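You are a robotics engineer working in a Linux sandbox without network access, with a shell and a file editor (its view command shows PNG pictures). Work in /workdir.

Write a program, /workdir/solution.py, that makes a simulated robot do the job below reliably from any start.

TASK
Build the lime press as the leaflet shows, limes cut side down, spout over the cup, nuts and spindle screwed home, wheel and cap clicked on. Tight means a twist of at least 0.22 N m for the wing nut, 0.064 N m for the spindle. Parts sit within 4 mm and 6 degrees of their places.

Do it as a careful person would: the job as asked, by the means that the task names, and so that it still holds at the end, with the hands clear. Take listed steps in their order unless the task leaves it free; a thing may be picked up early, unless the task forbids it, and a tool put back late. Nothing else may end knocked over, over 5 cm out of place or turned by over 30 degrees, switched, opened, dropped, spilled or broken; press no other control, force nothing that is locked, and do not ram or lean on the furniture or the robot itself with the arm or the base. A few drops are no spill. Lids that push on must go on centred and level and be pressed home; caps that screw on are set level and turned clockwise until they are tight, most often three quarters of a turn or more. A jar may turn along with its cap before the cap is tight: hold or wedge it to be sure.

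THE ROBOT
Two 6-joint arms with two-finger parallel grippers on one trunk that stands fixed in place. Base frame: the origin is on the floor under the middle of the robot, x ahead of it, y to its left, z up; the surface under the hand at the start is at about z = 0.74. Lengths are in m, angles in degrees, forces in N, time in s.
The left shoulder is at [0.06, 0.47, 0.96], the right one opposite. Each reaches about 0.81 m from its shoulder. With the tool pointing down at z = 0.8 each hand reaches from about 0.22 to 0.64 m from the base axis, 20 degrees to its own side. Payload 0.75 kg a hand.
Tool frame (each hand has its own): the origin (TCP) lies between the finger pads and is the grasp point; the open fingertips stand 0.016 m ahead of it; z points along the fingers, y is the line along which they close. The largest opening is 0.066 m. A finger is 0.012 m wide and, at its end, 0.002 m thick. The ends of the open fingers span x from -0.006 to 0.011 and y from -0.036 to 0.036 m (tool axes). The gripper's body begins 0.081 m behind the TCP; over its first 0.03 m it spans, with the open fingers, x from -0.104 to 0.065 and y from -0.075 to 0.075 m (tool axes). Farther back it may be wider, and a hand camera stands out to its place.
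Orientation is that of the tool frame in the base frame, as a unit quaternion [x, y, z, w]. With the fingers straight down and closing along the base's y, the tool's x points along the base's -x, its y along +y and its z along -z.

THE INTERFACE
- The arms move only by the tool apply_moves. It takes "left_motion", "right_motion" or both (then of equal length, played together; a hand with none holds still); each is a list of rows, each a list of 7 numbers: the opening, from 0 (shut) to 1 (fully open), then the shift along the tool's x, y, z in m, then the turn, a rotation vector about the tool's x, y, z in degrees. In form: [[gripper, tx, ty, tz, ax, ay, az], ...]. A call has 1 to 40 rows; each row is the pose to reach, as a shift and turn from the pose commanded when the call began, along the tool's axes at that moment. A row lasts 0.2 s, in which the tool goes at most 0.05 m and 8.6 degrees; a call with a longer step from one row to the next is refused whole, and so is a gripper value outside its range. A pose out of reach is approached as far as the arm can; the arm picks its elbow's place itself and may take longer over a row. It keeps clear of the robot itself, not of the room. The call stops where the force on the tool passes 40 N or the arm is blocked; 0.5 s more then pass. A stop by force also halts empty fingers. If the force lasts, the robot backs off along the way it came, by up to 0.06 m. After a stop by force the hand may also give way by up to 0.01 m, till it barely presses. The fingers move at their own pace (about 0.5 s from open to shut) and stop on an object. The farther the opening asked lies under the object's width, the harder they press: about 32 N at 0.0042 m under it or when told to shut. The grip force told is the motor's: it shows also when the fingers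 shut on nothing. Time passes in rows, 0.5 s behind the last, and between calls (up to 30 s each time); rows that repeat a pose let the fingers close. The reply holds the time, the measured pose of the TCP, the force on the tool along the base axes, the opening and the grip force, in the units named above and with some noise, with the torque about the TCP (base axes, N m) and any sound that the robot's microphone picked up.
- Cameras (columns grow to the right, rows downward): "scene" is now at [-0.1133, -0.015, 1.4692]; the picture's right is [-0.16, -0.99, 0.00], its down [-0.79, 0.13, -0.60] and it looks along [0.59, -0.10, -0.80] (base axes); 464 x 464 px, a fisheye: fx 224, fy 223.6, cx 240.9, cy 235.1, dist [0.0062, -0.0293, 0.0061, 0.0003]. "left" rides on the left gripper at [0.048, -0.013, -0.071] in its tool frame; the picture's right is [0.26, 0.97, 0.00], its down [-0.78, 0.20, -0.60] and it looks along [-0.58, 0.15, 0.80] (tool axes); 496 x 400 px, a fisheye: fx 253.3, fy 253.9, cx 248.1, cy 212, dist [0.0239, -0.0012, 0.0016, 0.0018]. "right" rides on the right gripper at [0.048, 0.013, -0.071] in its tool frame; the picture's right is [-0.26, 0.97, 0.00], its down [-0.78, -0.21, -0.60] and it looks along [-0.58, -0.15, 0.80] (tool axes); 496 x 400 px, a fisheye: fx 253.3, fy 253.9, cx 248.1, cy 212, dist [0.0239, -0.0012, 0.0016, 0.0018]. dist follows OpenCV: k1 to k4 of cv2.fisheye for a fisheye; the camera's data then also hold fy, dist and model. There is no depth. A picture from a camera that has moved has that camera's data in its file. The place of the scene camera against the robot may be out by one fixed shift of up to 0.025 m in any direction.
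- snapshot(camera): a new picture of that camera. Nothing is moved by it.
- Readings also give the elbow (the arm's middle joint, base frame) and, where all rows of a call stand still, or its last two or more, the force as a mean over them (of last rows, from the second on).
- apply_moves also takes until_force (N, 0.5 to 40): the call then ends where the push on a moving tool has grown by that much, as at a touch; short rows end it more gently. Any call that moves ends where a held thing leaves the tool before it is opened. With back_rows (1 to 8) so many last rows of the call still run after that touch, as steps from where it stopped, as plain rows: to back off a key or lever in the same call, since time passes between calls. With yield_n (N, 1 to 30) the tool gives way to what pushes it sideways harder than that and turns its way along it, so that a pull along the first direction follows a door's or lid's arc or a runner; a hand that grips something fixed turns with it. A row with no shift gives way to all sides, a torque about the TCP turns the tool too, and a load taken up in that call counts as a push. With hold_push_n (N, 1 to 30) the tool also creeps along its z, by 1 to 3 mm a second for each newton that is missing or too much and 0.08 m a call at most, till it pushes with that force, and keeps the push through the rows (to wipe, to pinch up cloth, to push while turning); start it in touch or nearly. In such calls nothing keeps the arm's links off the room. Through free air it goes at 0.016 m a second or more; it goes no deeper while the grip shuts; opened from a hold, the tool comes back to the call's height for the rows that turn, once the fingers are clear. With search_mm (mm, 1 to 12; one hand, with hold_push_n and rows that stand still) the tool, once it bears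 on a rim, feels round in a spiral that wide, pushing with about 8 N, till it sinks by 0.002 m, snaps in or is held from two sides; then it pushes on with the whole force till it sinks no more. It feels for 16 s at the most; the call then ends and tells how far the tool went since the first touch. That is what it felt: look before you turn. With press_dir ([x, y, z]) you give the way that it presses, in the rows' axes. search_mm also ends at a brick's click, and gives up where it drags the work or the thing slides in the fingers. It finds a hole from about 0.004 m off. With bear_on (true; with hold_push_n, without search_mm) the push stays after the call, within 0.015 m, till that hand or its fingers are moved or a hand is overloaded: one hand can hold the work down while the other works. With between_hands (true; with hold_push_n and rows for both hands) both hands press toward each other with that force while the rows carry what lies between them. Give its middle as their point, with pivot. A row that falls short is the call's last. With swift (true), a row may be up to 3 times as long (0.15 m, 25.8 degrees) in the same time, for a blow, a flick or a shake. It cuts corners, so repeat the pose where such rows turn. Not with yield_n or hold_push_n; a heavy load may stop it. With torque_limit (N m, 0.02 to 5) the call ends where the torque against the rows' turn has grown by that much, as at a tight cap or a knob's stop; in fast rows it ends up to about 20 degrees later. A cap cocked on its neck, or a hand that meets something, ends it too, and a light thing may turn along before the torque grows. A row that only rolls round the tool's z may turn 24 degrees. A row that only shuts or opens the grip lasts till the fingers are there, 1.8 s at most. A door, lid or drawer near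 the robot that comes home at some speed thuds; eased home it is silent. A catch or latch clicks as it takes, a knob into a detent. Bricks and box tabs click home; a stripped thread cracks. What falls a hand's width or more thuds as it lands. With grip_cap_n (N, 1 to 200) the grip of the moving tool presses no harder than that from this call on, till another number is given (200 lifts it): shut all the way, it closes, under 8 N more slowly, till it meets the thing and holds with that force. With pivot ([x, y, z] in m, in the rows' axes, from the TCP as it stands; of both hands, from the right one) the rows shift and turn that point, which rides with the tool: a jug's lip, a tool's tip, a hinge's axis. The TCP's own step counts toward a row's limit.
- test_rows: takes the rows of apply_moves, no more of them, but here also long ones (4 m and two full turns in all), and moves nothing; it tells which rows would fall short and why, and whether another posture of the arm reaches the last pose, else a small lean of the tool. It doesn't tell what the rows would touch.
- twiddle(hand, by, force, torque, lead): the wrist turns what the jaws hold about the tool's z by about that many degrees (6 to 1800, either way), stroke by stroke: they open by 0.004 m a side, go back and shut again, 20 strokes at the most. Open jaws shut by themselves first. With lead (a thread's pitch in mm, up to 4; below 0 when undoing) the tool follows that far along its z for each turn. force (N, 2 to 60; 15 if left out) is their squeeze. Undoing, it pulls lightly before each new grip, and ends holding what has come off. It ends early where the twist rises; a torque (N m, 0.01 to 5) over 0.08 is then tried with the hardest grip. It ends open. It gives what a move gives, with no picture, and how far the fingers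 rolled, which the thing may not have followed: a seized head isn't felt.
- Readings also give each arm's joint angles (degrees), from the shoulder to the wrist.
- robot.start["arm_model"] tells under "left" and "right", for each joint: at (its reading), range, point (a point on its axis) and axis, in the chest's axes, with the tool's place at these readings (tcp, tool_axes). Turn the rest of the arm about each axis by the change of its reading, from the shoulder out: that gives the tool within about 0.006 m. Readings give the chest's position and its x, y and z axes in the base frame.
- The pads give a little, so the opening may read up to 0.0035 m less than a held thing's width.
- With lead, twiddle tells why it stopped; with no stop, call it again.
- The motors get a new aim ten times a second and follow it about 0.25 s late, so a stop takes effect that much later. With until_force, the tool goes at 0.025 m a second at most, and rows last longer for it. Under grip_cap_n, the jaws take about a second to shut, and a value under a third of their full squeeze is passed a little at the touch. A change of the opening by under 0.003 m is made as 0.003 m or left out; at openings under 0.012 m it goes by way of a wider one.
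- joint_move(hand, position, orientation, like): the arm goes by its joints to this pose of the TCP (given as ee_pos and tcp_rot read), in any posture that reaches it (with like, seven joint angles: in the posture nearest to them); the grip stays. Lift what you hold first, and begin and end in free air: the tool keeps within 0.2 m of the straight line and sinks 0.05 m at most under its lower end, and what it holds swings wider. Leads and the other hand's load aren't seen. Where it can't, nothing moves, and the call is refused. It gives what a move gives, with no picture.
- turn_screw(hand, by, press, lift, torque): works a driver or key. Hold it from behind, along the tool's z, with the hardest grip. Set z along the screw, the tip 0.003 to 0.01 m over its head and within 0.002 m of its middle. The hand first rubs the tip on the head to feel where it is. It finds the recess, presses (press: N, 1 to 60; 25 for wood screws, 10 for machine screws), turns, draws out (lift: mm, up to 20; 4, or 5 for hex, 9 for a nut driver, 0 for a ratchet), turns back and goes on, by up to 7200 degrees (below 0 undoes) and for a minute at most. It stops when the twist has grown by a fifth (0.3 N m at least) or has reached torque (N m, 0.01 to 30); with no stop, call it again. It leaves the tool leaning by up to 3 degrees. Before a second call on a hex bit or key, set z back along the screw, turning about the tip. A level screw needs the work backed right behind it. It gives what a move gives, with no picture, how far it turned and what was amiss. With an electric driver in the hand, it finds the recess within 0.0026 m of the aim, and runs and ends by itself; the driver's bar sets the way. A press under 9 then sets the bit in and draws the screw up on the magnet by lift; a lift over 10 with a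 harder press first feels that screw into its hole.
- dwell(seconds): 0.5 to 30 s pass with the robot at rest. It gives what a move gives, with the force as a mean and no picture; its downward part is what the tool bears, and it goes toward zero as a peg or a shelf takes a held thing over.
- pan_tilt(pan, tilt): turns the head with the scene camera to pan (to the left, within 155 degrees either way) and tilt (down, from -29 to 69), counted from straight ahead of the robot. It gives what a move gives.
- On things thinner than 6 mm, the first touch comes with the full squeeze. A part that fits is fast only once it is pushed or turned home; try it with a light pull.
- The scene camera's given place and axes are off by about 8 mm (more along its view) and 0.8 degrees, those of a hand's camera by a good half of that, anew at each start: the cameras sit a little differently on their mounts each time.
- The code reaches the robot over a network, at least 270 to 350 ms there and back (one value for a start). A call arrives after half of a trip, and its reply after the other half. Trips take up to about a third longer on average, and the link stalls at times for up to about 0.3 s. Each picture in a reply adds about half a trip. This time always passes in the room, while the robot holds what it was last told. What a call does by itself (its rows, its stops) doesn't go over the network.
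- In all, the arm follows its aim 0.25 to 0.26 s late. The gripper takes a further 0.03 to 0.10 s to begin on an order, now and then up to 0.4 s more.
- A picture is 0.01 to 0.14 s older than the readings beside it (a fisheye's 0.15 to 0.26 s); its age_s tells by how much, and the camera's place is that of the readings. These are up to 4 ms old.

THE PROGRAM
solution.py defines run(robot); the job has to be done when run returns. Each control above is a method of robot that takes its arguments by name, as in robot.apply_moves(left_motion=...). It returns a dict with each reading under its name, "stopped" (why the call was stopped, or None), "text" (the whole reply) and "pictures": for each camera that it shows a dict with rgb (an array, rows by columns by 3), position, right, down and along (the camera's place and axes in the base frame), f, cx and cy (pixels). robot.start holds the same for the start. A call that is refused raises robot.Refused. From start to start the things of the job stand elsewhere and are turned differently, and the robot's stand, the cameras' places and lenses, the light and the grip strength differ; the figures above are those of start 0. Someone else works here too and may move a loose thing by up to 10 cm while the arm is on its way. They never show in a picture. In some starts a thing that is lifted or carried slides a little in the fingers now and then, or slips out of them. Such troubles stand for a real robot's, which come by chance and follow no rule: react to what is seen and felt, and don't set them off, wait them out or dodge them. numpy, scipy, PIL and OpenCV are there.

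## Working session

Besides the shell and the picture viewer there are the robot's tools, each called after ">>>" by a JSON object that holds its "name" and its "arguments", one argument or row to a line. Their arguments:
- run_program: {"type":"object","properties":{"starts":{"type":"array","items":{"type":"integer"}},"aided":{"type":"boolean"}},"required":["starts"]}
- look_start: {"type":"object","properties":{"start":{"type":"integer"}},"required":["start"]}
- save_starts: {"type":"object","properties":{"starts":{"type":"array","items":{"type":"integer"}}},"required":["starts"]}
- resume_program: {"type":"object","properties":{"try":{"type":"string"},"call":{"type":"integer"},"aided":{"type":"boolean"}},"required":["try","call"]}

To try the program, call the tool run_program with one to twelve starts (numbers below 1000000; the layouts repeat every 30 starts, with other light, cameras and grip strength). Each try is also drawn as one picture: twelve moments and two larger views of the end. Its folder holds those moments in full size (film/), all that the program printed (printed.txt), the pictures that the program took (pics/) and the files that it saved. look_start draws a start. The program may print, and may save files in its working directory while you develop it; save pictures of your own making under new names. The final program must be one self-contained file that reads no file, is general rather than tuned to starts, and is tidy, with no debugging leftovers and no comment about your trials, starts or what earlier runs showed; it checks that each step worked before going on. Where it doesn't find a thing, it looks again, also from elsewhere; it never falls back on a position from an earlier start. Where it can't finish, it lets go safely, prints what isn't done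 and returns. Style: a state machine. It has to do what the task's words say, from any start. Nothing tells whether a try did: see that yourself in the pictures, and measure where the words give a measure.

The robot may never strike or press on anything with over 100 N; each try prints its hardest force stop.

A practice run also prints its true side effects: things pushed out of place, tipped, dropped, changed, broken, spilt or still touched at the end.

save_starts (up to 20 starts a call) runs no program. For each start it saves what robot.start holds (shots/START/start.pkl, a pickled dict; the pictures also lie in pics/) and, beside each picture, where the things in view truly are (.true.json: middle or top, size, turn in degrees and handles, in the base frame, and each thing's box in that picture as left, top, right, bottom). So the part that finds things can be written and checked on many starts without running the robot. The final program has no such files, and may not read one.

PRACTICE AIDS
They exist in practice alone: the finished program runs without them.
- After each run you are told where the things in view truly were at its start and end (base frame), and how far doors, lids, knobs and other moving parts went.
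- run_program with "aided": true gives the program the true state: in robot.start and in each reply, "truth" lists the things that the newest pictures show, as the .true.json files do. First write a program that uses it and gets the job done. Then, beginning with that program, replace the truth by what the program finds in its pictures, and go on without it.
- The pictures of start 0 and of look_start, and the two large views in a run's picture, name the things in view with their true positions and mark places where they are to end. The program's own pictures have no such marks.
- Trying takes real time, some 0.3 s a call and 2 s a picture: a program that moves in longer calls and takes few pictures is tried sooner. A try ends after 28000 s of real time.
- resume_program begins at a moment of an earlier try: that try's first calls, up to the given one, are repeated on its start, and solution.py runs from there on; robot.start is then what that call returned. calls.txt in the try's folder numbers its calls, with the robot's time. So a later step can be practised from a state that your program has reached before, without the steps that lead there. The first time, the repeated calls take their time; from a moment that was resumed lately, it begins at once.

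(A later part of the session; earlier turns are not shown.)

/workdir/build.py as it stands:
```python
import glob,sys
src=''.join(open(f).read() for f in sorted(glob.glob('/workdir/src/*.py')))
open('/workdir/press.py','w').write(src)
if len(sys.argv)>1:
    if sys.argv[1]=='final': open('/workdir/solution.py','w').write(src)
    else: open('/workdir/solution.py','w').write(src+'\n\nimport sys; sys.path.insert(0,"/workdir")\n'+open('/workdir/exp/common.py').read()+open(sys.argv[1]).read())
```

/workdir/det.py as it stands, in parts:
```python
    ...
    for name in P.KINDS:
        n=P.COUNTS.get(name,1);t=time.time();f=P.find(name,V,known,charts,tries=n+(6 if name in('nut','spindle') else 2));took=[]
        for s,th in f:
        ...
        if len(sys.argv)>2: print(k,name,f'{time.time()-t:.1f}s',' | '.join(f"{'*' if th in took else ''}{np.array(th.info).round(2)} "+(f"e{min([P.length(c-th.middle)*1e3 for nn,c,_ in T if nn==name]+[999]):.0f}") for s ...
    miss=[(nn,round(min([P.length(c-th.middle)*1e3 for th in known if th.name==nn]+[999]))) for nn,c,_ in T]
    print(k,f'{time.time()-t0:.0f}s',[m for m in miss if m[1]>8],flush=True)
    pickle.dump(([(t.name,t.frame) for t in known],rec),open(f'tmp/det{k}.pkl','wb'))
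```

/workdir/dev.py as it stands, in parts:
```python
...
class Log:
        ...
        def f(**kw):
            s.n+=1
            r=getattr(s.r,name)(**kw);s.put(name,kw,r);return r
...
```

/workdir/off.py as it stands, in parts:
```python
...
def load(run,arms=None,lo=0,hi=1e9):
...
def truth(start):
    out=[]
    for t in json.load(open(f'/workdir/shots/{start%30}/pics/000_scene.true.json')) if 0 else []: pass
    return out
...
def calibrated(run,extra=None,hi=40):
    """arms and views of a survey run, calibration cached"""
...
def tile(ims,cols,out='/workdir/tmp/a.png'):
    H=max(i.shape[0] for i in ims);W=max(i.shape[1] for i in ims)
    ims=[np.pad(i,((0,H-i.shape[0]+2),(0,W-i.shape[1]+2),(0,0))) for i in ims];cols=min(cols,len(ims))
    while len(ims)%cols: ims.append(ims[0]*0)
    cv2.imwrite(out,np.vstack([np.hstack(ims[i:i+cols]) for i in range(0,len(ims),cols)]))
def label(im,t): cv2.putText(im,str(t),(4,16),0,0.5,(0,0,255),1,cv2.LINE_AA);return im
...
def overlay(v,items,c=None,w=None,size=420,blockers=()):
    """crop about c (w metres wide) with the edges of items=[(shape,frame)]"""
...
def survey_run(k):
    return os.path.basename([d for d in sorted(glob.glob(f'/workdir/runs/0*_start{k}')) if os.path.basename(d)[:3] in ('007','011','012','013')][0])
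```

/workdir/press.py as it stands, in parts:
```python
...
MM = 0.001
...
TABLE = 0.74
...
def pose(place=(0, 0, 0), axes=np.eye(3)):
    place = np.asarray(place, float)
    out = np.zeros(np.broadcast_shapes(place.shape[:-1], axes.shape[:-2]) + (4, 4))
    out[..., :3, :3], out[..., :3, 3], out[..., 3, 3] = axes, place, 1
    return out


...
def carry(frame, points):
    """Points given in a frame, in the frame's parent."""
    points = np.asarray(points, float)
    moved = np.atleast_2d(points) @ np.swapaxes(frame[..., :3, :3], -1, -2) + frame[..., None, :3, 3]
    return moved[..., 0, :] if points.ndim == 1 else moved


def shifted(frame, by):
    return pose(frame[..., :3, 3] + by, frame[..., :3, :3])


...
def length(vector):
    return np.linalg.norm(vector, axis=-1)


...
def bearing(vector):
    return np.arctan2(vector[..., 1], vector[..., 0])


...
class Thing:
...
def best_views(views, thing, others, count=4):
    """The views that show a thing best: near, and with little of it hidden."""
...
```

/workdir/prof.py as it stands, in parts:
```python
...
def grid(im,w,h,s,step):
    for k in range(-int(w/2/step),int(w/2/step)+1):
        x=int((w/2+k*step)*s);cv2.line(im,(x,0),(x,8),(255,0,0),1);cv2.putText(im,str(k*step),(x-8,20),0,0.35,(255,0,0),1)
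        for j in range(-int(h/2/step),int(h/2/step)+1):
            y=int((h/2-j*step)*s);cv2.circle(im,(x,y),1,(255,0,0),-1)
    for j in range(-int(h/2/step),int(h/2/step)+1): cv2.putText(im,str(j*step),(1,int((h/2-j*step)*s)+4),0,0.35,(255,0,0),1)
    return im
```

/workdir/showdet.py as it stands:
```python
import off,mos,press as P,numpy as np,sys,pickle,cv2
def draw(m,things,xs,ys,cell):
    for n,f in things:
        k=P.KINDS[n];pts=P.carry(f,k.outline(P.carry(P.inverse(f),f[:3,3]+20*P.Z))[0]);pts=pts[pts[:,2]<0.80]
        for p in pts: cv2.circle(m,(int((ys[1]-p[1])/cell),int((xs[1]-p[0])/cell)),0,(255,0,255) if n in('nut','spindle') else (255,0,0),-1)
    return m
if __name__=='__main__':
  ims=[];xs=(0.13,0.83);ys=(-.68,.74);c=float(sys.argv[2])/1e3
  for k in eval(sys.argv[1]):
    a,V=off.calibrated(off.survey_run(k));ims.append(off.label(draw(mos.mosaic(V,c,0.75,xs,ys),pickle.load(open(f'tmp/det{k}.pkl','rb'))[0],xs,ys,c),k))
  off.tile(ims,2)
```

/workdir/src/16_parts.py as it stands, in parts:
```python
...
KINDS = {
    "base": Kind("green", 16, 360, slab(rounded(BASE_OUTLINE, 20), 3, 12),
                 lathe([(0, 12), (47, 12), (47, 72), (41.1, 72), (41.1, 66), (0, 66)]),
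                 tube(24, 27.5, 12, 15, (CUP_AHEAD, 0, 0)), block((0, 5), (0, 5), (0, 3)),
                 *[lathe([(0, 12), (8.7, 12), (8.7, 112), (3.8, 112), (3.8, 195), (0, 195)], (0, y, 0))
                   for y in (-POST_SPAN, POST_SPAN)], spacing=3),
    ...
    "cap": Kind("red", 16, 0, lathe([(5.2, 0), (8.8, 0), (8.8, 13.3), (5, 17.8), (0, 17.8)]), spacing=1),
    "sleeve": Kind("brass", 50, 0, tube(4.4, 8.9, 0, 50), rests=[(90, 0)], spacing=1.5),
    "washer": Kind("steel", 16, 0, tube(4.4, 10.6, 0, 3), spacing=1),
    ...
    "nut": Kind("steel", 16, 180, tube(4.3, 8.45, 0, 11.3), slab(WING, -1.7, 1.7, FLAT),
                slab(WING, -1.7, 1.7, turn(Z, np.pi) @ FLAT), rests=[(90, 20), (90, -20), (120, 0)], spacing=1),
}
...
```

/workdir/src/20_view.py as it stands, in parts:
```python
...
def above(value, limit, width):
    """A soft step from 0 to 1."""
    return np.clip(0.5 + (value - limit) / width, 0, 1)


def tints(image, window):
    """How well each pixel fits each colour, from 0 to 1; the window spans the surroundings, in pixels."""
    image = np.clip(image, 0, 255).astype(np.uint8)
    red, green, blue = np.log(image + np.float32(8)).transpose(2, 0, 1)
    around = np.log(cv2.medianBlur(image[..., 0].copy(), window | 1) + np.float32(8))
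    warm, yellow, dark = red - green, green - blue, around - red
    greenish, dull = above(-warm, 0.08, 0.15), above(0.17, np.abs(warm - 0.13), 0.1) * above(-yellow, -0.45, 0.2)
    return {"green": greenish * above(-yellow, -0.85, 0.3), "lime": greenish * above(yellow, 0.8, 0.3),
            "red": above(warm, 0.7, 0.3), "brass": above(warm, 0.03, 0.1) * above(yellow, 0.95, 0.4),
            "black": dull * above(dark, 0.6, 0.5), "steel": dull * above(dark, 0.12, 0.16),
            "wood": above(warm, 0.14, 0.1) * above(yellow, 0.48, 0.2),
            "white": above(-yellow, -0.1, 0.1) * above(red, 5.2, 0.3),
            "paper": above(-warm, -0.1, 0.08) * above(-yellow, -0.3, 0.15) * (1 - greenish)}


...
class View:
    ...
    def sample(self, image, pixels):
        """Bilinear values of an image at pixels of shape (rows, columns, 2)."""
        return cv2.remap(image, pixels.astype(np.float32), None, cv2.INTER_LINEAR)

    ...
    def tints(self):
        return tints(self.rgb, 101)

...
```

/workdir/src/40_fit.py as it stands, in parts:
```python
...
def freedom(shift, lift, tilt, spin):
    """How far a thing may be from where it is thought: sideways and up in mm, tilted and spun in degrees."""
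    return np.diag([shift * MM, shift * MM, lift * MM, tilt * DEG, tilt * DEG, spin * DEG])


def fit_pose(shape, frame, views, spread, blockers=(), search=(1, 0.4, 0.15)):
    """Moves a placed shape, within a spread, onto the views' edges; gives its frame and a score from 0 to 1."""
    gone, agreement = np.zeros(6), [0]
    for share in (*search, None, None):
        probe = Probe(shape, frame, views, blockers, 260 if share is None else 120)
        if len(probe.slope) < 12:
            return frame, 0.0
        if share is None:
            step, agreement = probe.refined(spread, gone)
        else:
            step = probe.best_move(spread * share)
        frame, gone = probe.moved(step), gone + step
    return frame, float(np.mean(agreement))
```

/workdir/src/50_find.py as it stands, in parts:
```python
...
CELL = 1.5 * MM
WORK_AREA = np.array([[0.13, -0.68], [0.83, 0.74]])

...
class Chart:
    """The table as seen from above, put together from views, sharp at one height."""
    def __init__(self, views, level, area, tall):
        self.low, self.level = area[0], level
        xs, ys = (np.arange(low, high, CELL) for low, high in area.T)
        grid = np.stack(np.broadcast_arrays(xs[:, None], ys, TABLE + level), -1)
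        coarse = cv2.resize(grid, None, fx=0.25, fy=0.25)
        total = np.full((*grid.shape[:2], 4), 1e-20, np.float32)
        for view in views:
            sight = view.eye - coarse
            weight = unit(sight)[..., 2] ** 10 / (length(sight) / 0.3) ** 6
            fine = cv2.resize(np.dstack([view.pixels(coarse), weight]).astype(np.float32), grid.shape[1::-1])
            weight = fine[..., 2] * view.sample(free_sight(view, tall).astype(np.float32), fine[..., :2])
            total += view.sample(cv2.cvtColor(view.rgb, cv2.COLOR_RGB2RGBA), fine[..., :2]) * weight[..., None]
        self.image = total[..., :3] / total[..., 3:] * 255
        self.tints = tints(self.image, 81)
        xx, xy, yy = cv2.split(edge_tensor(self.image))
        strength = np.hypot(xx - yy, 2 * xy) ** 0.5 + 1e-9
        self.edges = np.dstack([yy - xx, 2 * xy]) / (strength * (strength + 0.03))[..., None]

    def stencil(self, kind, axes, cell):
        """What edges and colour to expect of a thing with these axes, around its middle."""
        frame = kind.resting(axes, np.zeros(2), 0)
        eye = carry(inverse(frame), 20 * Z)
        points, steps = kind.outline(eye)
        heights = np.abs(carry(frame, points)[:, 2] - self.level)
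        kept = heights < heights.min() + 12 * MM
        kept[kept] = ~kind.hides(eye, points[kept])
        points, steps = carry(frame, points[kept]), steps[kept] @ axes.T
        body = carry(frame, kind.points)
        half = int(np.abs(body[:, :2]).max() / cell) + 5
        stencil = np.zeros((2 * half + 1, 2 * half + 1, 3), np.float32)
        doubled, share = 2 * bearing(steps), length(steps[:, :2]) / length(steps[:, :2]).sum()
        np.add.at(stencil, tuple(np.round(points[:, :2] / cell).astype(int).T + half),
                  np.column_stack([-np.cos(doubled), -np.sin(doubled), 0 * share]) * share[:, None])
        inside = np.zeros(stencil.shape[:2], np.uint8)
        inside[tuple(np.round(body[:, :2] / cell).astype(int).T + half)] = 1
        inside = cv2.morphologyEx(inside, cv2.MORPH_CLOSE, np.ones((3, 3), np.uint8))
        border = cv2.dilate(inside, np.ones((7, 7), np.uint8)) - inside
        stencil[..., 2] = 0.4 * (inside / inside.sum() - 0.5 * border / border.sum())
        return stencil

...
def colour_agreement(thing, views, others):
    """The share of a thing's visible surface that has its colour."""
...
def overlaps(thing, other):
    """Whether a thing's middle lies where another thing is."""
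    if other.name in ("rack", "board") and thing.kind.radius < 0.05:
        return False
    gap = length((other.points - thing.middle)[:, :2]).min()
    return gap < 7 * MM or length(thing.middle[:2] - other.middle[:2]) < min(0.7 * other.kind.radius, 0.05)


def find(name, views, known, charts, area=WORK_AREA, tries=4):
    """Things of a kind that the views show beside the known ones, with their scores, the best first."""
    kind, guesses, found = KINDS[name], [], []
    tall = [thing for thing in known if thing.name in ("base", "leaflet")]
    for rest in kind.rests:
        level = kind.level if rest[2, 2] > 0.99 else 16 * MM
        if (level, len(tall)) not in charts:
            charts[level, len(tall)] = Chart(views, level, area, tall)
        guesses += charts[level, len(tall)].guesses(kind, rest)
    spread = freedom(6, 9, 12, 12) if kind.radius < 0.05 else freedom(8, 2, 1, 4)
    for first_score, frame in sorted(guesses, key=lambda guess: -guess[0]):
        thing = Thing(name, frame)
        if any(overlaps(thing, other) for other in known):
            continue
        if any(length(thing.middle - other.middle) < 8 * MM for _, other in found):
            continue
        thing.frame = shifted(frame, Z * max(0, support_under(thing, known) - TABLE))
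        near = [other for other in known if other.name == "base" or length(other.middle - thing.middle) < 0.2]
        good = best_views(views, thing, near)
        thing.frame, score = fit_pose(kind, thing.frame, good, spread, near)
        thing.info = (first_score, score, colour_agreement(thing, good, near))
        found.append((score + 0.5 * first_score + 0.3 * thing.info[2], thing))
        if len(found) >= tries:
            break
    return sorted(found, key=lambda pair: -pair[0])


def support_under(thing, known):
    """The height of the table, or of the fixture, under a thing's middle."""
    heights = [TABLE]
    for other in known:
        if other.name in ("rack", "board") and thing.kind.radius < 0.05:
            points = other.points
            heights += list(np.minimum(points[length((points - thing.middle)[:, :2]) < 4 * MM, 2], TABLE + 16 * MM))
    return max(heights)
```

View /workdir/tmp/a.png

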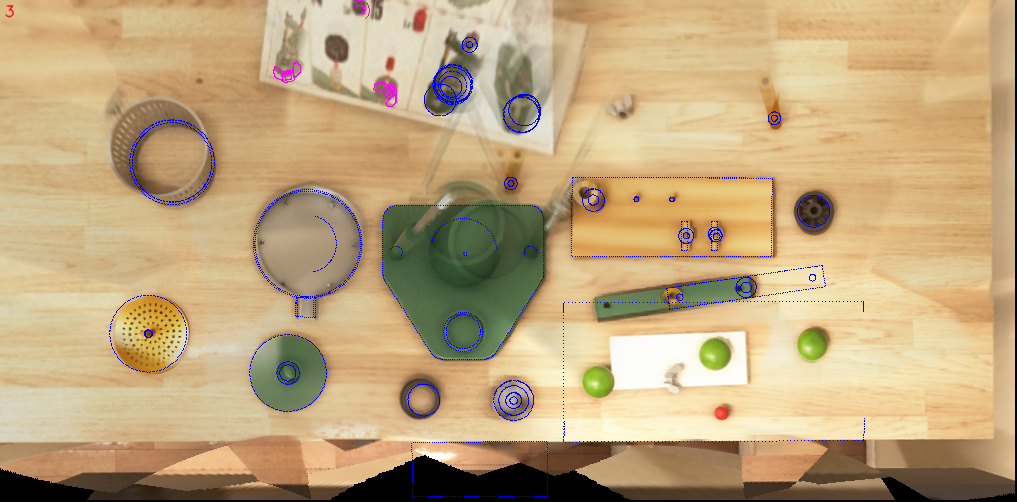

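```bash
cd /workdir; cat >> src/50_find.py <<'EOF'


def table_edge(views):
    """The x of the table's front edge, where the bright wood begins."""
    chart = Chart(views, 0, np.array([[0.1, -0.3], [0.4, 0.4]]), [])
    tone = np.log(chart.image[..., 1] + 20)
    bright = np.median(tone[-30:], 0)
    rise = np.median((tone[8:] - tone[:-8]) * (tone[8:] > bright - 0.3), 1)
    return 0.1 + CELL * (np.convolve(rise, np.ones(5), "same").argmax() + 4)
EOF
python3 - <<'EOF'
s=open('/workdir/det.py').read()
s=s.replace("rec={}","rec={};area=P.WORK_AREA.copy();area[0,0]=P.table_edge(V)+0.005").replace("charts,tries","charts,area,tries").replace("print(k,f'{time.time()-t0:.0f}s'","print(k,f'{time.time()-t0:.0f}s edge {area[0,0]:.3f}'")
open('/workdir/det.py','w').write(s)
EOF
python3 build.py; python3 det.py [3] v
```

```text
3 base 4.8s *[0.84 0.48 0.92] e2 | [0.38 0.26 0.68] e83 | [0.52 0.13 0.85] e37Traceback (most recent call last):
  File "/workdir/det.py", line 8, in <module>
    n=P.COUNTS.get(name,1);t=time.time();f=P.find(name,V,known,charts,area,tries=n+(6 if name in('nut','spindle') else 2));took=[]
                                           ~~~~~~^^^^^^^^^^^^^^^^^^^^^^^^^^^^^^^^^^^^^^^^^^^^^^^^^^^^^^^^^^^^^^^^^^^^^^^^^
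  File "/workdir/press.py", line 991, in find
    thing.frame, score = fit_pose(kind, thing.frame, good, spread, near)
                         ~~~~~~~~^^^^^^^^^^^^^^^^^^^^^^^^^^^^^^^^^^^^^^^
  File "/workdir/press.py", line 849, in fit_pose
    probe = Probe(shape, frame, views, blockers, 260 if share is None else 120)
  File "/workdir/press.py", line 800, in __init__
    points, pixels, normals = seen_edges(shape, frame, view, blockers, most)
                              ~~~~~~~~~~^^^^^^^^^^^^^^^^^^^^^^^^^^^^^^^^^^^^
  File "/workdir/press.py", line 788, in seen_edges
    kept = np.diff(np.floor(run / max(1.5, run[-1] / most / 1.3)), prepend=0) > 0
                                           ~~~^^^^
IndexError: index -1 is out of bounds for axis 0 with size 0
```

```bash
cd /workdir; sed -i 's/run\[-1\] \/ most/run.max(initial=0) \/ most/' src/40_fit.py; python3 build.py; python3 det.py [3] v;  python3 showdet.py [3] 1.4
```

```text
3 base 4.8s *[0.84 0.48 0.92] e2 | [0.38 0.26 0.68] e83 | [0.52 0.13 0.85] e37
3 leaflet 2.4s *[0.41 0.43 0.72] e999 | [0.38 0.14 0.39] e999 | [0.38 0.14 0.39] e999
3 rack 3.9s *[0.55 0.44 0.6 ] e999 | [0.41 0.29 0.67] e999 | [0.34 0.23 0.28] e999
3 board 1.1s *[0.68 0.49 0.7 ] e999 | [0.42 0.29 0.5 ] e999 | [0.32 0.3  0.  ] e999
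3 pan 3.1s *[0.51 0.41 0.17] e4 | [0.4  0.17 0.5 ] e254 | [0.4  0.13 0.45] e224
3 ring 1.0s *[0.73 0.56 0.83] e3 | [0.32 0.13 0.43] e31 | [0.39 0.18 0.08] e335
3 plate 1.0s *[0.84 0.62 0.73] e3 | [0.45 0.5  0.  ] e206 | [0.26 0.1  0.47] e38
3 sieve 0.4s *[0.67 0.59 0.48] e3 | [0.25 0.21 0.  ] e938 | [0.23 0.16 0.  ] e929
3 crossbar 2.0s *[0.71 0.73 0.61] e2 | [0.38 0.34 0.33] e95 | [0.4  0.25 0.29] e105
3 lime 0.4s *[1.05 0.79 0.79] e3 | *[0.99 0.73 0.82] e2 | *[0.96 0.72 0.8 ] e4 | [0.61 0.49 0.  ] e245 | [0.55 0.42 0.  ] e191
3 wheel 0.4s *[0.9  0.64 0.56] e999 | [0.83 0.47 0.3 ] e999 | [0.35 0.22 0.06] e999
3 strainer 0.4s *[0.9  0.56 0.36] e1 | [0.45 0.23 0.19] e126 | [0.34 0.19 0.  ] e376
3 cup 0.9s *[0.72 0.56 0.45] e1 | [0.45 0.17 0.54] e620 | [0.37 0.16 0.02] e314
3 cap 0.3s *[0.85 0.62 0.88] e999 | [0.5  0.48 0.  ] e999 | [0.58 0.4  0.  ] e999
3 sleeve 3.1s *[0.7  0.71 0.82] e3 | *[0.61 0.61 0.75] e3 | [0.68 0.27 0.49] e21 | [0.5  0.23 0.13] e120
3 washer 0.5s *[0.74 0.61 0.29] e3 | *[0.76 0.56 0.31] e3 | [0.46 0.14 0.03] e189 | [0.41 0.   0.  ] e788
3 spindle 5.4s *[0.45 0.13 0.21] e999 | [0.42 0.11 0.21] e999 | [0.48 0.11 0.03] e999
3 nut 7.2s *[0.43 0.42 0.54] e387 | [0.42 0.41 0.53] e387 | *[0.39 0.23 0.61] e692 | [0.39 0.35 0.07] e133
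3 38s edge 0.219 [('nut', 387)]
```

View /workdir/tmp/a.png

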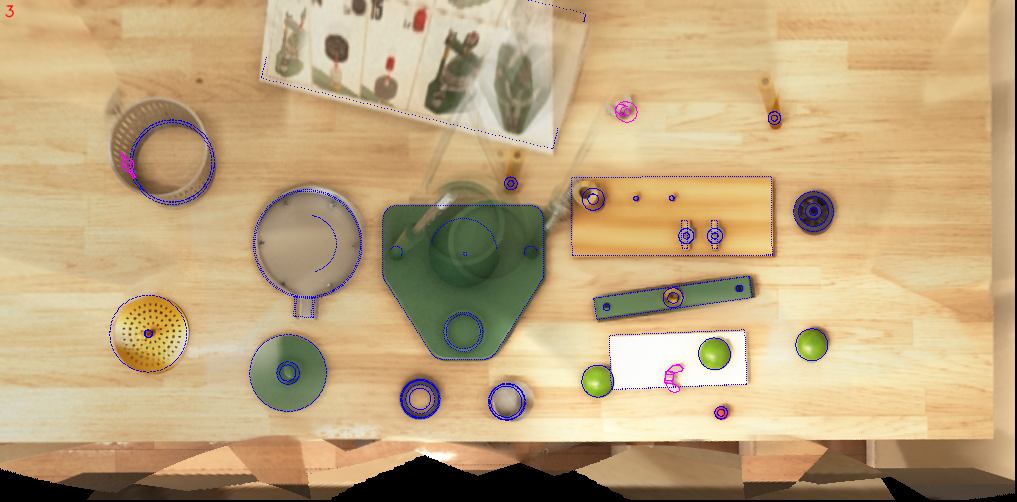

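```bash
cd /workdir; export OMP_NUM_THREADS=1 OPENBLAS_NUM_THREADS=1; (timeout 570 python3 det.py "range(0,30,2)" > tmp/d0.txt 2>&1 &); timeout 570 python3 det.py "range(1,30,2)" > tmp/d1.txt 2>&1; sleep 5; cat tmp/d0.txt tmp/d1.txt
```

```text
0 45s edge 0.216 []
2 39s edge 0.267 [('strainer', 478), ('pan', 11), ('ring', 11), ('sieve', 9), ('lime', 337), ('lime', 246), ('lime', 371)]
4 37s edge 0.264 []
6 40s edge 0.212 [('nut', 232)]
8 35s edge 0.312 [('nut', 549)]
10 42s edge 0.216 [('sleeve', 101), ('washer', 40)]
12 39s edge 0.219 [('ring', 9)]
14 40s edge 0.260 [('sleeve', 9)]
16 40s edge 0.215 [('ring', 9)]
18 32s edge 0.218 [('pan', 11), ('ring', 12), ('sieve', 10), ('nut', 9)]
20 37s edge 0.314 [('pan', 247), ('ring', 558), ('nut', 350)]
22 32s edge 0.263 [('cup', 435), ('strainer', 397), ('lime', 9), ('lime', 248), ('lime', 10), ('crossbar', 9), ('sleeve', 9), ('washer', 9), ('sleeve', 11), ('washer', 10), ('nut', 230)]
24 36s edge 0.219 [('pan', 11), ('ring', 14), ('sieve', 11), ('lime', 9), ('lime', 12), ('sleeve', 9), ('washer', 9), ('washer', 9), ('nut', 9)]
26 41s edge 0.307 [('base', 9), ('cup', 10), ('strainer', 9), ('pan', 9), ('lime', 12), ('lime', 10), ('lime', 11), ('crossbar', 12), ('sleeve', 13), ('washer', 13), ('sleeve', 14), ('washer', 14), ('nut', 66)]
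1 41s edge 0.215 []
3 40s edge 0.219 [('nut', 387)]
5 40s edge 0.219 []
7 41s edge 0.207 [('cup', 10), ('lime', 11), ('lime', 9), ('lime', 12), ('crossbar', 11), ('sleeve', 9), ('washer', 12), ('sleeve', 10), ('washer', 12), ('nut', 156)]
9 40s edge 0.207 [('base', 10), ('strainer', 10), ('pan', 12), ('ring', 12), ('sieve', 13), ('lime', 10), ('plate', 11), ('crossbar', 9), ('sleeve', 9), ('nut', 150)]
11 39s edge 0.221 [('lime', 9), ('sleeve', 10), ('washer', 9), ('sleeve', 10), ('washer', 9), ('nut', 9)]
13 42s edge 0.212 [('nut', 267)]
15 36s edge 0.264 [('cup', 429), ('strainer', 499), ('lime', 226), ('lime', 150), ('lime', 86), ('washer', 41), ('nut', 236)]
17 40s edge 0.219 [('nut', 275)]
19 35s edge 0.215 [('nut', 462)]
21 41s edge 0.269 [('cup', 346), ('strainer', 690), ('lime', 318), ('lime', 295), ('lime', 293), ('crossbar', 104), ('sleeve', 11), ('washer', 10), ('sleeve', 328), ('washer', 10), ('nut', 712)]
23 31s edge 0.216 [('ring', 10), ('nut', 11)]
25 30s edge 0.215 [('washer', 40)]
27 37s edge 0.215 [('nut', 362)]
```

```bash
cd /workdir; cat > tmp/m.py <<'EOF'
import off,det,pickle,numpy as np,press as P
np.set_printoptions(precision=1)
for k in (26,9,7,24,18,11,0,4):
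    th=[P.Thing(*x) for x in pickle.load(open(f'tmp/det{k}.pkl','rb'))[0]];T=det.truth(k)
    out=[]
    for n,c,t in T:
        if n in('ring','pan','plate','strainer','cup','crossbar','washer','base'):
            e=min([x.middle-c for x in th if x.name==n],key=P.length);out.append(f"{n[:3]}{e*1e3}")
    print(k,[c[2] for n,c,t in T if n in('base','sieve')],' '.join(out))
for k in range(28):
    a,V=off.calibrated(off.survey_run(k));print(k,a[0].shoulder*1e3,end=';') if k<3 else 0
    print([f[:2,3].round(2).tolist()+[round(P.bearing(f[:3,0])/P.DEG)] for n,f in pickle.load(open(f'tmp/det{k}.pkl','rb'))[0] if n=='leaflet'][0],end=' ')
EOF
python3 tmp/m.py
```

```text
26 [np.float64(0.837), np.float64(0.752)] bas[-7.1 -5.3 -0.3] cup[-9.2 -4.8  0.5] str[-7.6 -4.1  0.9] pan[-4.2 -7.3 -2. ] rin[-4.  -7.  -0.3] pla[-5.5 -4.5  1. ] cro[-10.6  -5.3  -0.3] was[-11.4  -6.8   0.6] was[-11.9  -6.7   0.6]
9 [np.float64(0.837), np.float64(0.752)] bas[-9.8  1.5  0.1] cup[-8.5  0.   0.4] str[-9.5  1.   0.9] pan[-11.9   2.6  -0.9] rin[-11.9   2.2   0.7] pla[-10.8   1.4   0.7] cro[-8.5  1.3 -0.6] was[-7.8  1.5  0.6] was[-7.7  1.6  0.4]
7 [np.float64(0.837), np.float64(0.752)] bas[-7.6 -3.4  0.5] cup[-9.7 -2.1  0.6] str[-6.1 -0.7  0.4] pan[-3.4 -3.3 -0.4] rin[-3.1 -4.7 -0.2] pla[-4.5 -0.4  1.1] cro[-9.7 -4.1 -0.1] was[-10.4  -5.1   0.6] was[-10.6  -5.    0.5]
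24 [np.float64(0.837), np.float64(0.752)] bas[ 2.7 -6.6 -0.1] cup[-0.9 -3.4 -1. ] str[ 1.6 -3.  -0.3] pan[ 9.  -6.5 -1.2] rin[12.3 -6.5  0.1] pla[ 7.3 -1.7  1.1] cro[-3.3 -5.9 -1.2] was[-3.9 -7.7 -0.5] was[-4.7 -7.7 -0.6]
18 [np.float64(0.837), np.float64(0.752)] bas[ 0.9 -7.8 -0.2] cup[ 3.2 -5.8  0.5] str[ 3.8 -6.5  0.7] pan[ 5.9 -9.3 -0.8] rin[  7.1 -10.2   0.7] pla[ 5.4 -6.5  0.6] cro[-1.7 -6.2 -1. ] was[-3.1 -6.8 -0.2] was[-4.  -6.6 -0.2]
11 [np.float64(0.837), np.float64(0.752)] bas[3.7 6.  0.4] cup[6.3 3.5 0.7] str[2.5 4.8 0.1] pan[ 3.1  5.6 -0.5] rin[-0.2  7.5 -0.5] pla[1.5 6.6 0.8] cro[ 6.8  4.6 -0.4] was[7.7 4.8 0.3] was[8.  4.6 0.4]
0 [np.float64(0.837), np.float64(0.752)] bas[2.4 3.7 0.1] cup[2.1 3.3 1.1] str[2.9 2.4 0.1] pan[ 3.4  3.  -0.8] rin[ 1.9  2.7 -0.3] pla[2.6 3.  0.7] cro[ 2.5  2.7 -0.1] was[2.9 2.5 1. ] was[2.7 2.2 0.6]
4 [np.float64(0.837), np.float64(0.752)] bas[-1.1  1.7 -1. ] cup[-0.6  1.1 -0.1] str[-2.2  0.7 -0.1] pan[-1.4 -0.3 -2.2] rin[-2.8  1.7 -0.8] pla[-2.3  1.  -0.8] cro[-0.5  2.2 -1.5] was[-0.1  2.2 -0.8] was[-0.2  2.1 -0.4]
0 [ 60.  470.1 960.1];[0.62, 0.13, -12] 1 [ 60.2 469.9 960.2];[0.67, 0.03, -1] 2 [ 59.9 470.  959.8];[0.26, -0.35, -1] [0.67, 0.17, -14] [0.69, -0.06, 3] [0.66, 0.06, -10] [0.67, -0.03, 1] [0.67, 0.01, -1] [0.73, 0.13, -8] [0.66, 0.09, 6] [0.66, 0.09, -4] [0.67, 0.11, -12] [0.65, 0.11, -11] [0.66, -0.01, 1] [0.68, 0.11, 10] [0.25, -0.16, 5] [0.67, 0.07, -3] [0.62, 0.05, 2] [0.69, -0.03, 9] [0.61, 0.22, -9] [0.47, 0.37, 3] [0.23, -0.29, -2] [0.25, -0.29, 0] [0.65, 0.05, -5] [0.62, 0.04, -2] [0.67, -0.01, -5] [0.3, 0.57, -15] [0.66, 0.09, -5] 
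```

```bash
cd /workdir; cat > tmp/m.py <<'EOF'
import off,det,pickle,numpy as np,press as P
ims=[]
for k in (3,6,7,8,9,13,15,17,19,20,26,27):
    a,V=off.calibrated(off.survey_run(k));T=det.truth(k);th=[P.Thing(*x) for x in pickle.load(open(f'tmp/det{k}.pkl','rb'))[0]]
    n,c,t=[x for x in T if x[0]=='nut'][0];b=[x for x in T if x[0]=='base'][0][1];c=c+(th[0].middle-b)
    nut=P.Thing('nut',P.pose(c-[0,0,.011]));print(k,t['size'],t['tilt'],t['centre'][2],end='; ')
    G=P.best_views(V,nut,th[:1],4)
    ims+=[off.label(off.overlay(v,[],c,0.07,150),f'     {k}') for v in G]+[np.zeros((150,150,3),np.uint8)]*(4-len(G))
off.tile(ims,12)
EOF
python3 tmp/m.py
```

```text
3 [0.04, 0.017, 0.023] 90 0.748; 6 [0.04, 0.017, 0.023] 90 0.748; 7 [0.04, 0.017, 0.023] 90 0.748; 8 [0.04, 0.017, 0.023] 90 0.748; 9 [0.04, 0.017, 0.023] 90 0.748; 13 [0.04, 0.017, 0.023] 90 0.748; 15 [0.04, 0.017, 0.023] 90 0.756; 17 [0.04, 0.017, 0.023] 90 0.748; 19 [0.04, 0.017, 0.023] 90 0.756; 20 [0.04, 0.017, 0.023] 90 0.748; 26 [0.04, 0.017, 0.023] 90 0.748; 27 [0.04, 0.017, 0.023] 90 0.748; 
```

View /workdir/tmp/a.png

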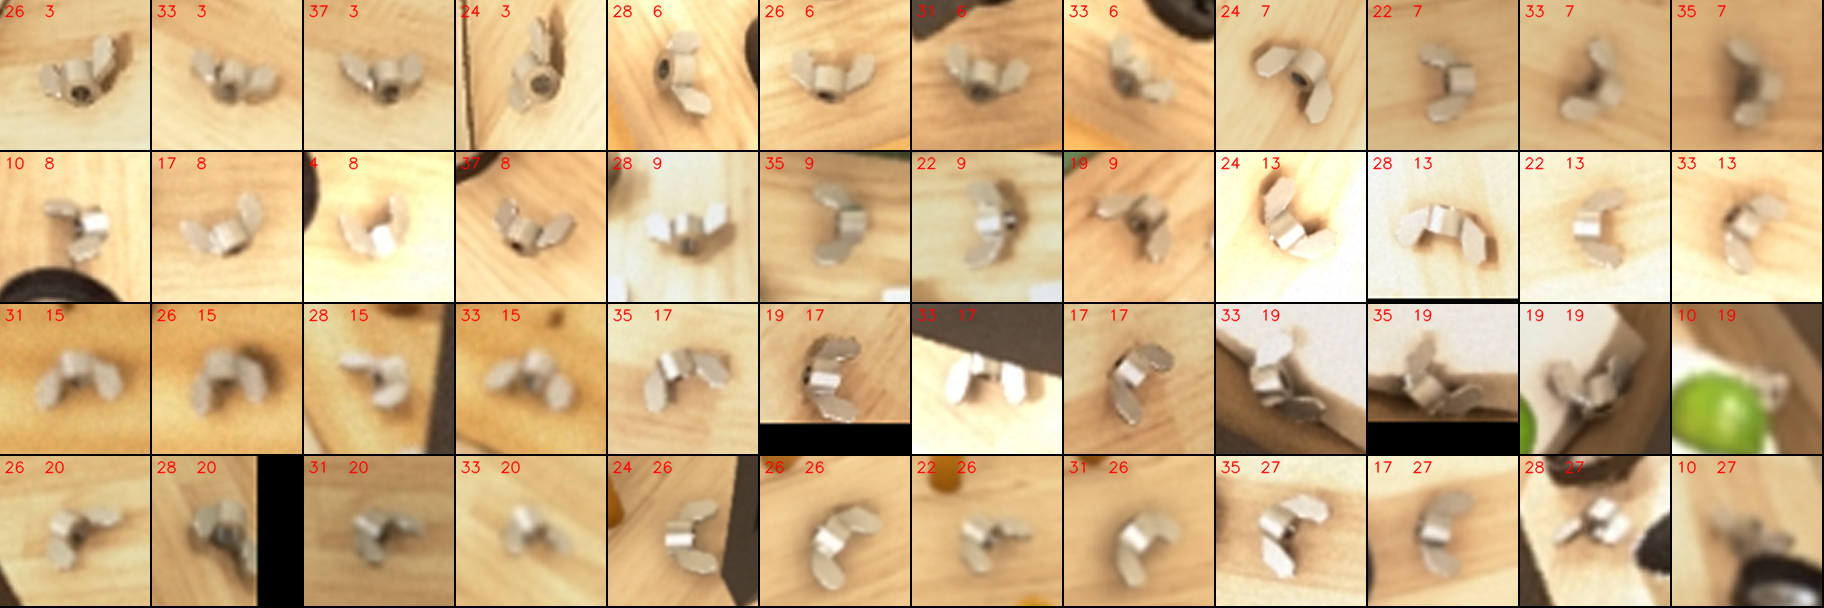

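```bash
cd /workdir; python3 - <<'EOF'
s=open('src/20_view.py').read()
s=s.replace('''    around = np.log(cv2.medianBlur(image[..., 0].copy(), window | 1) + np.float32(8))
    warm, yellow, dark = red - green, green - blue, around - red
''','''    usual = np.log(cv2.medianBlur(image, window | 1) + np.float32(8)).transpose(2, 0, 1)
    warm, yellow, dark = red - green, green - blue, usual[0] - red
    unlike = np.maximum(above(dark, 0.14, 0.16), above(usual[0] - usual[2] - red + blue, 0.14, 0.16))
''').replace('"steel": dull * above(dark, 0.12, 0.16)','"steel": dull * unlike').replace('tints(self.rgb, 101)','tints(self.rgb, 71)')
open('src/20_view.py','w').write(s)
s=open('src/16_parts.py').read()
s=s.replace('rests=[(90, 20), (90, -20), (120, 0)]','rests=[(90, 0)]')
open('src/16_parts.py','w').write(s)
s=open('src/50_find.py').read()
s=s.replace('[0.83, 0.74]','[0.92, 0.76]').replace('0.4 * (inside / inside.sum() - 0.5 * border / border.sum())','0.5 * (inside / inside.sum() - 0.8 * border / border.sum())').replace('tints(self.image, 81)','tints(self.image, 61)')
a=s.index('def find(');b=s.index('def support_under')
s=s[:a]+'''def judge(thing, views, others):
    """Fits a thing to the views that show it best and tells how well its edges and colour agree."""
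    near = [other for other in others if other.name == "base" or length(other.middle - thing.middle) < 0.2]
    good = best_views(views, thing, near)
    spread = freedom(6, 8, 14, 14) if thing.kind.radius < 0.05 else freedom(8, 2, 1, 4)
    thing.frame, score = fit_pose(thing.kind, thing.frame, good, spread, near)
    thing.info = (score, colour_agreement(thing, good, near))
    return score + 0.3 * thing.info[1]


def find(name, views, known, charts, area=WORK_AREA, tries=4):
    """Things of a kind that the views show beside the known ones, with their scores, the best first."""
    kind, guesses, found = KINDS[name], [], []
    masked = [thing for thing in known if thing.name in ("base", "leaflet")]
    if name in ("spindle", "nut"):
        masked = [thing for thing in known if thing.name not in ("rack", "board")]
    for rest in kind.rests:
        for level in [kind.level] if rest[2, 2] > 0.99 else [8 * MM, 18 * MM]:
            if (level, len(masked)) not in charts:
                charts[level, len(masked)] = Chart(views, level, area, masked)
            guesses += charts[level, len(masked)].guesses(kind, rest)
    tried = []
    for first_score, frame in sorted(guesses, key=lambda guess: -guess[0]):
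        thing = Thing(name, frame)
        if any(overlaps(thing, other) for other in known):
            continue
        if any(length(carry(frame, kind.corners[::20]) - other).max() < 8 * MM for other in tried):
            continue
        tried.append(carry(frame, kind.corners[::20]))
        thing.frame = shifted(frame, Z * max(0, support_under(thing, known) - TABLE))
        found.append((judge(thing, views, known) + 0.5 * first_score, thing))
        thing.info = (first_score, *thing.info)
        if len(found) >= tries:
            break
    return sorted(found, key=lambda pair: -pair[0])


'''+s[b:]
s=s.replace('''        self.edges = np.dstack([yy - xx, 2 * xy]) / (strength * (strength + 0.03))[..., None]
''','''        self.edges = np.dstack([yy - xx, 2 * xy]) / (strength * (strength + 0.03))[..., None]
        blind = cv2.dilate((total[..., 3] < 1e-3 * most).astype(np.uint8), np.ones((3, 3), np.uint8)) > 0
        self.edges[blind] = self.tints["steel"][blind] = 0
''').replace('''        total = np.full((*grid.shape[:2], 4), 1e-20, np.float32)
''','''        total, most = np.full((*grid.shape[:2], 4), 1e-20, np.float32), 0
''').replace('''            weight = fine[..., 2] * view.sample(''','''            most = most + fine[..., 2] * view.sample(view.clear_mask * 255, fine[..., :2])
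            weight = fine[..., 2] * view.sample(''')
open('src/50_find.py','w').write(s)
s=open('src/40_fit.py').read()
s=s.replace("return frame, float(np.mean(agreement))","return frame, float(np.sum(agreement) / (len(agreement) + 15))")
open('src/40_fit.py','w').write(s)
s=open('det.py').read()
s=s.replace("miss=[(nn,round(min([P.length(c-th.middle)","T=[(nn,c+known[0].middle-T[0][1],t) for nn,c,t in T] if T[0][0]=='base' else T\n    miss=[(nn,round(min([P.length(c-th.middle)").replace("m[1]>8","m[1]>12").replace("6 if name in","8 if name in")
open('det.py','w').write(s)
EOF
python3 build.py; cat > crops.py <<'EOF'
import off,pickle,numpy as np,press as P,sys
ims=[]
for k in eval(sys.argv[1]):
    a,V=off.calibrated(off.survey_run(k));L,rec=pickle.load(open(f'tmp/det{k}.pkl','rb'));th=[P.Thing(*x) for x in L]
    for n in sys.argv[2].split(','):
      for s,f,info,took in rec[n]:
        if not took: continue
        t=P.Thing(n,f);G=P.best_views(V,t,th[:1],4);v=G[0];v.n=''
        ims.append(off.label(off.overlay(v,[(t.kind,f)],t.middle,t.kind.radius*2.8,150),f'{k} {s:.2f} {info[1]:.2f}'))
off.tile(ims,12)
EOF
export OMP_NUM_THREADS=1 OPENBLAS_NUM_THREADS=1; (python3 det.py "range(0,30,2)" > tmp/d0.txt 2>&1 &); python3 det.py "range(1,30,2)" > tmp/d1.txt 2>&1; sleep 15; cat tmp/d0.txt tmp/d1.txt; python3 crops.py "range(30)" nut,spindle
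```

```text
Still running in the background as job /tmp/bash_jobs.1000/459bd647f598 (pid 3247).
```

```bash
cd /workdir; cat tmp/d0.txt tmp/d1.txt; ps aux | grep python | head
```

```text
0 64s edge 0.216 [('nut', 244)]
2 63s edge 0.267 []
4 59s edge 0.264 []
6 60s edge 0.212 []
8 47s edge 0.312 [('sleeve', 19)]
10 59s edge 0.216 [('cup', 496), ('strainer', 514), ('lime', 261), ('lime', 135), ('sleeve', 190), ('sleeve', 70), ('washer', 40), ('nut', 234)]
12 60s edge 0.219 []
14 67s edge 0.260 [('sleeve', 22)]
16 63s edge 0.215 [('sleeve', 23)]
18 63s edge 0.218 []
20 57s edge 0.314 []
22 62s edge 0.263 [('cup', 445), ('strainer', 400), ('lime', 138), ('lime', 276), ('nut', 235)]
24 64s edge 0.219 [('pan', 29)]
26 57s edge 0.307 []
28 64s edge 0.218 []
1 70s edge 0.215 []
3 68s edge 0.219 []
5 62s edge 0.219 []
7 59s edge 0.207 []
9 55s edge 0.207 []
11 64s edge 0.221 [('sleeve', 25)]
13 64s edge 0.212 [('cup', 420), ('strainer', 493), ('lime', 240), ('lime', 208), ('sleeve', 259), ('nut', 270)]
15 59s edge 0.264 []
17 60s edge 0.219 []
19 61s edge 0.215 [('pan', 27), ('nut', 112)]
21 66s edge 0.269 [('sleeve', 323)]
23 66s edge 0.216 []
25 64s edge 0.215 [('washer', 41)]
27 63s edge 0.215 []
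29 63s edge 0.218 [('strainer', 540), ('nut', 101)]
agent     3411  0.0  0.0   4320  2684 ?        S    01:23   0:00 grep python
```

```bash
cd /workdir; sleep 15; python3 - <<'EOF'
import pickle,numpy as np,press as P,off
for k in (10,13,22,29,24,19,8,14,21,25):
    L,rec=pickle.load(open(f'tmp/det{k}.pkl','rb'))
    for n in {10:['leaflet'],13:['leaflet'],22:['leaflet'],29:['leaflet','strainer','wheel'],24:['pan'],19:['pan'],8:['sleeve'],14:['sleeve'],21:['sleeve'],25:['washer']}[k]:
        print(k,n,' | '.join(f"{f[:3,3].round(2)} y{P.bearing(f[:3,0])/P.DEG:.0f} up{f[2,2]:.1f} {np.round(i,2)}" for s,f,i,t in rec[n]))
EOF
```

```text
10 leaflet [ 0.21 -0.06  0.74] y0 up1.0 [0.35 0.34 0.62] | [ 0.21 -0.11  0.74] y0 up1.0 [0.35 0.32 0.56] | [0.65 0.09 0.74] y-1 up1.0 [0.38 0.24 0.76]
13 leaflet [ 0.2  -0.17  0.74] y0 up1.0 [0.34 0.32 0.61] | [ 0.2  -0.21  0.74] y0 up1.0 [0.34 0.24 0.72] | [ 0.57 -0.29  0.74] y-2 up1.0 [0.34 0.14 0.48]
22 leaflet [ 0.26 -0.34  0.74] y-1 up1.0 [0.36 0.33 0.56] | [ 0.25 -0.27  0.74] y-0 up1.0 [0.35 0.34 0.54] | [ 0.25 -0.38  0.74] y-0 up1.0 [0.36 0.32 0.59]
29 leaflet [0.66 0.11 0.74] y9 up1.0 [0.43 0.46 0.73] | [0.37 0.42 0.74] y-4 up1.0 [0.31 0.12 0.59] | [0.38 0.49 0.74] y-7 up1.0 [0.31 0.09 0.68]
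29 strainer [ 0.36 -0.33  0.74] y2 up1.0 [0.68 0.33 0.58] | [0.27 0.04 0.73] y-1 up1.0 [0.46 0.25 0.09] | [ 0.54 -0.09  0.76] y-0 up1.0 [0.26 0.13 0.  ]
29 wheel [0.28 0.21 0.75] y9 up1.0 [0.89 0.42 0.42] | [ 0.36 -0.33  0.75] y0 up1.0 [0.56 0.51 0.63] | [0.27 0.05 0.75] y-2 up1.0 [0.31 0.22 0.1 ]
24 pan [0.51 0.2  0.74] y-57 up1.0 [0.5  0.37 0.26] | [0.51 0.2  0.74] y172 up1.0 [0.53 0.38 0.17] | [0.51 0.44 0.74] y-114 up1.0 [0.31 0.14 0.27]
19 pan [0.46 0.37 0.74] y-44 up1.0 [0.55 0.38 0.31] | [0.46 0.37 0.74] y-170 up1.0 [0.58 0.38 0.22] | [0.71 0.57 0.74] y-67 up1.0 [0.38 0.17 0.42]
8 sleeve [ 0.46 -0.07  0.74] y-1 up1.0 [0.85 0.62 0.76] | [ 0.79 -0.37  0.75] y7 up-0.1 [0.86 0.37 0.59] | [ 0.74 -0.37  0.75] y6 up0.1 [0.8  0.38 0.59] | [ 0.78 -0.37  0.75] y0 up-0.1 [0.87 0.24 0.49]
14 sleeve [ 0.39 -0.49  0.74] y-7 up1.0 [0.91 0.62 0.76] | [ 0.72 -0.27  0.75] y20 up0.1 [0.85 0.32 0.61] | [ 0.77 -0.27  0.75] y18 up-0.1 [0.74 0.35 0.6 ] | [ 0.76 -0.27  0.75] y-9 up-0.2 [0.84 0.28 0.55]
21 sleeve [ 0.54 -0.46  0.74] y-2 up1.0 [0.89 0.65 0.83] | [ 0.52 -0.45  0.75] y-5 up0.1 [0.55 0.24 0.59] | [ 0.53 -0.45  0.74] y-90 up0.1 [0.54 0.21 0.33] | [ 0.61 -0.15  0.75] y0 up1.0 [0.52 0.22 0.12]
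25 washer [ 0.48 -0.29  0.76] y1 up1.0 [0.94 0.54 0.9 ] | [ 0.48 -0.24  0.75] y2 up1.0 [0.75 0.36 0.49] | [ 0.58 -0.48  0.74] y-0 up1.0 [0.47 0.19 0.76] | [ 0.53 -0.16  0.75] y-0 up1.0 [0.47 0.3  0.  ]
```

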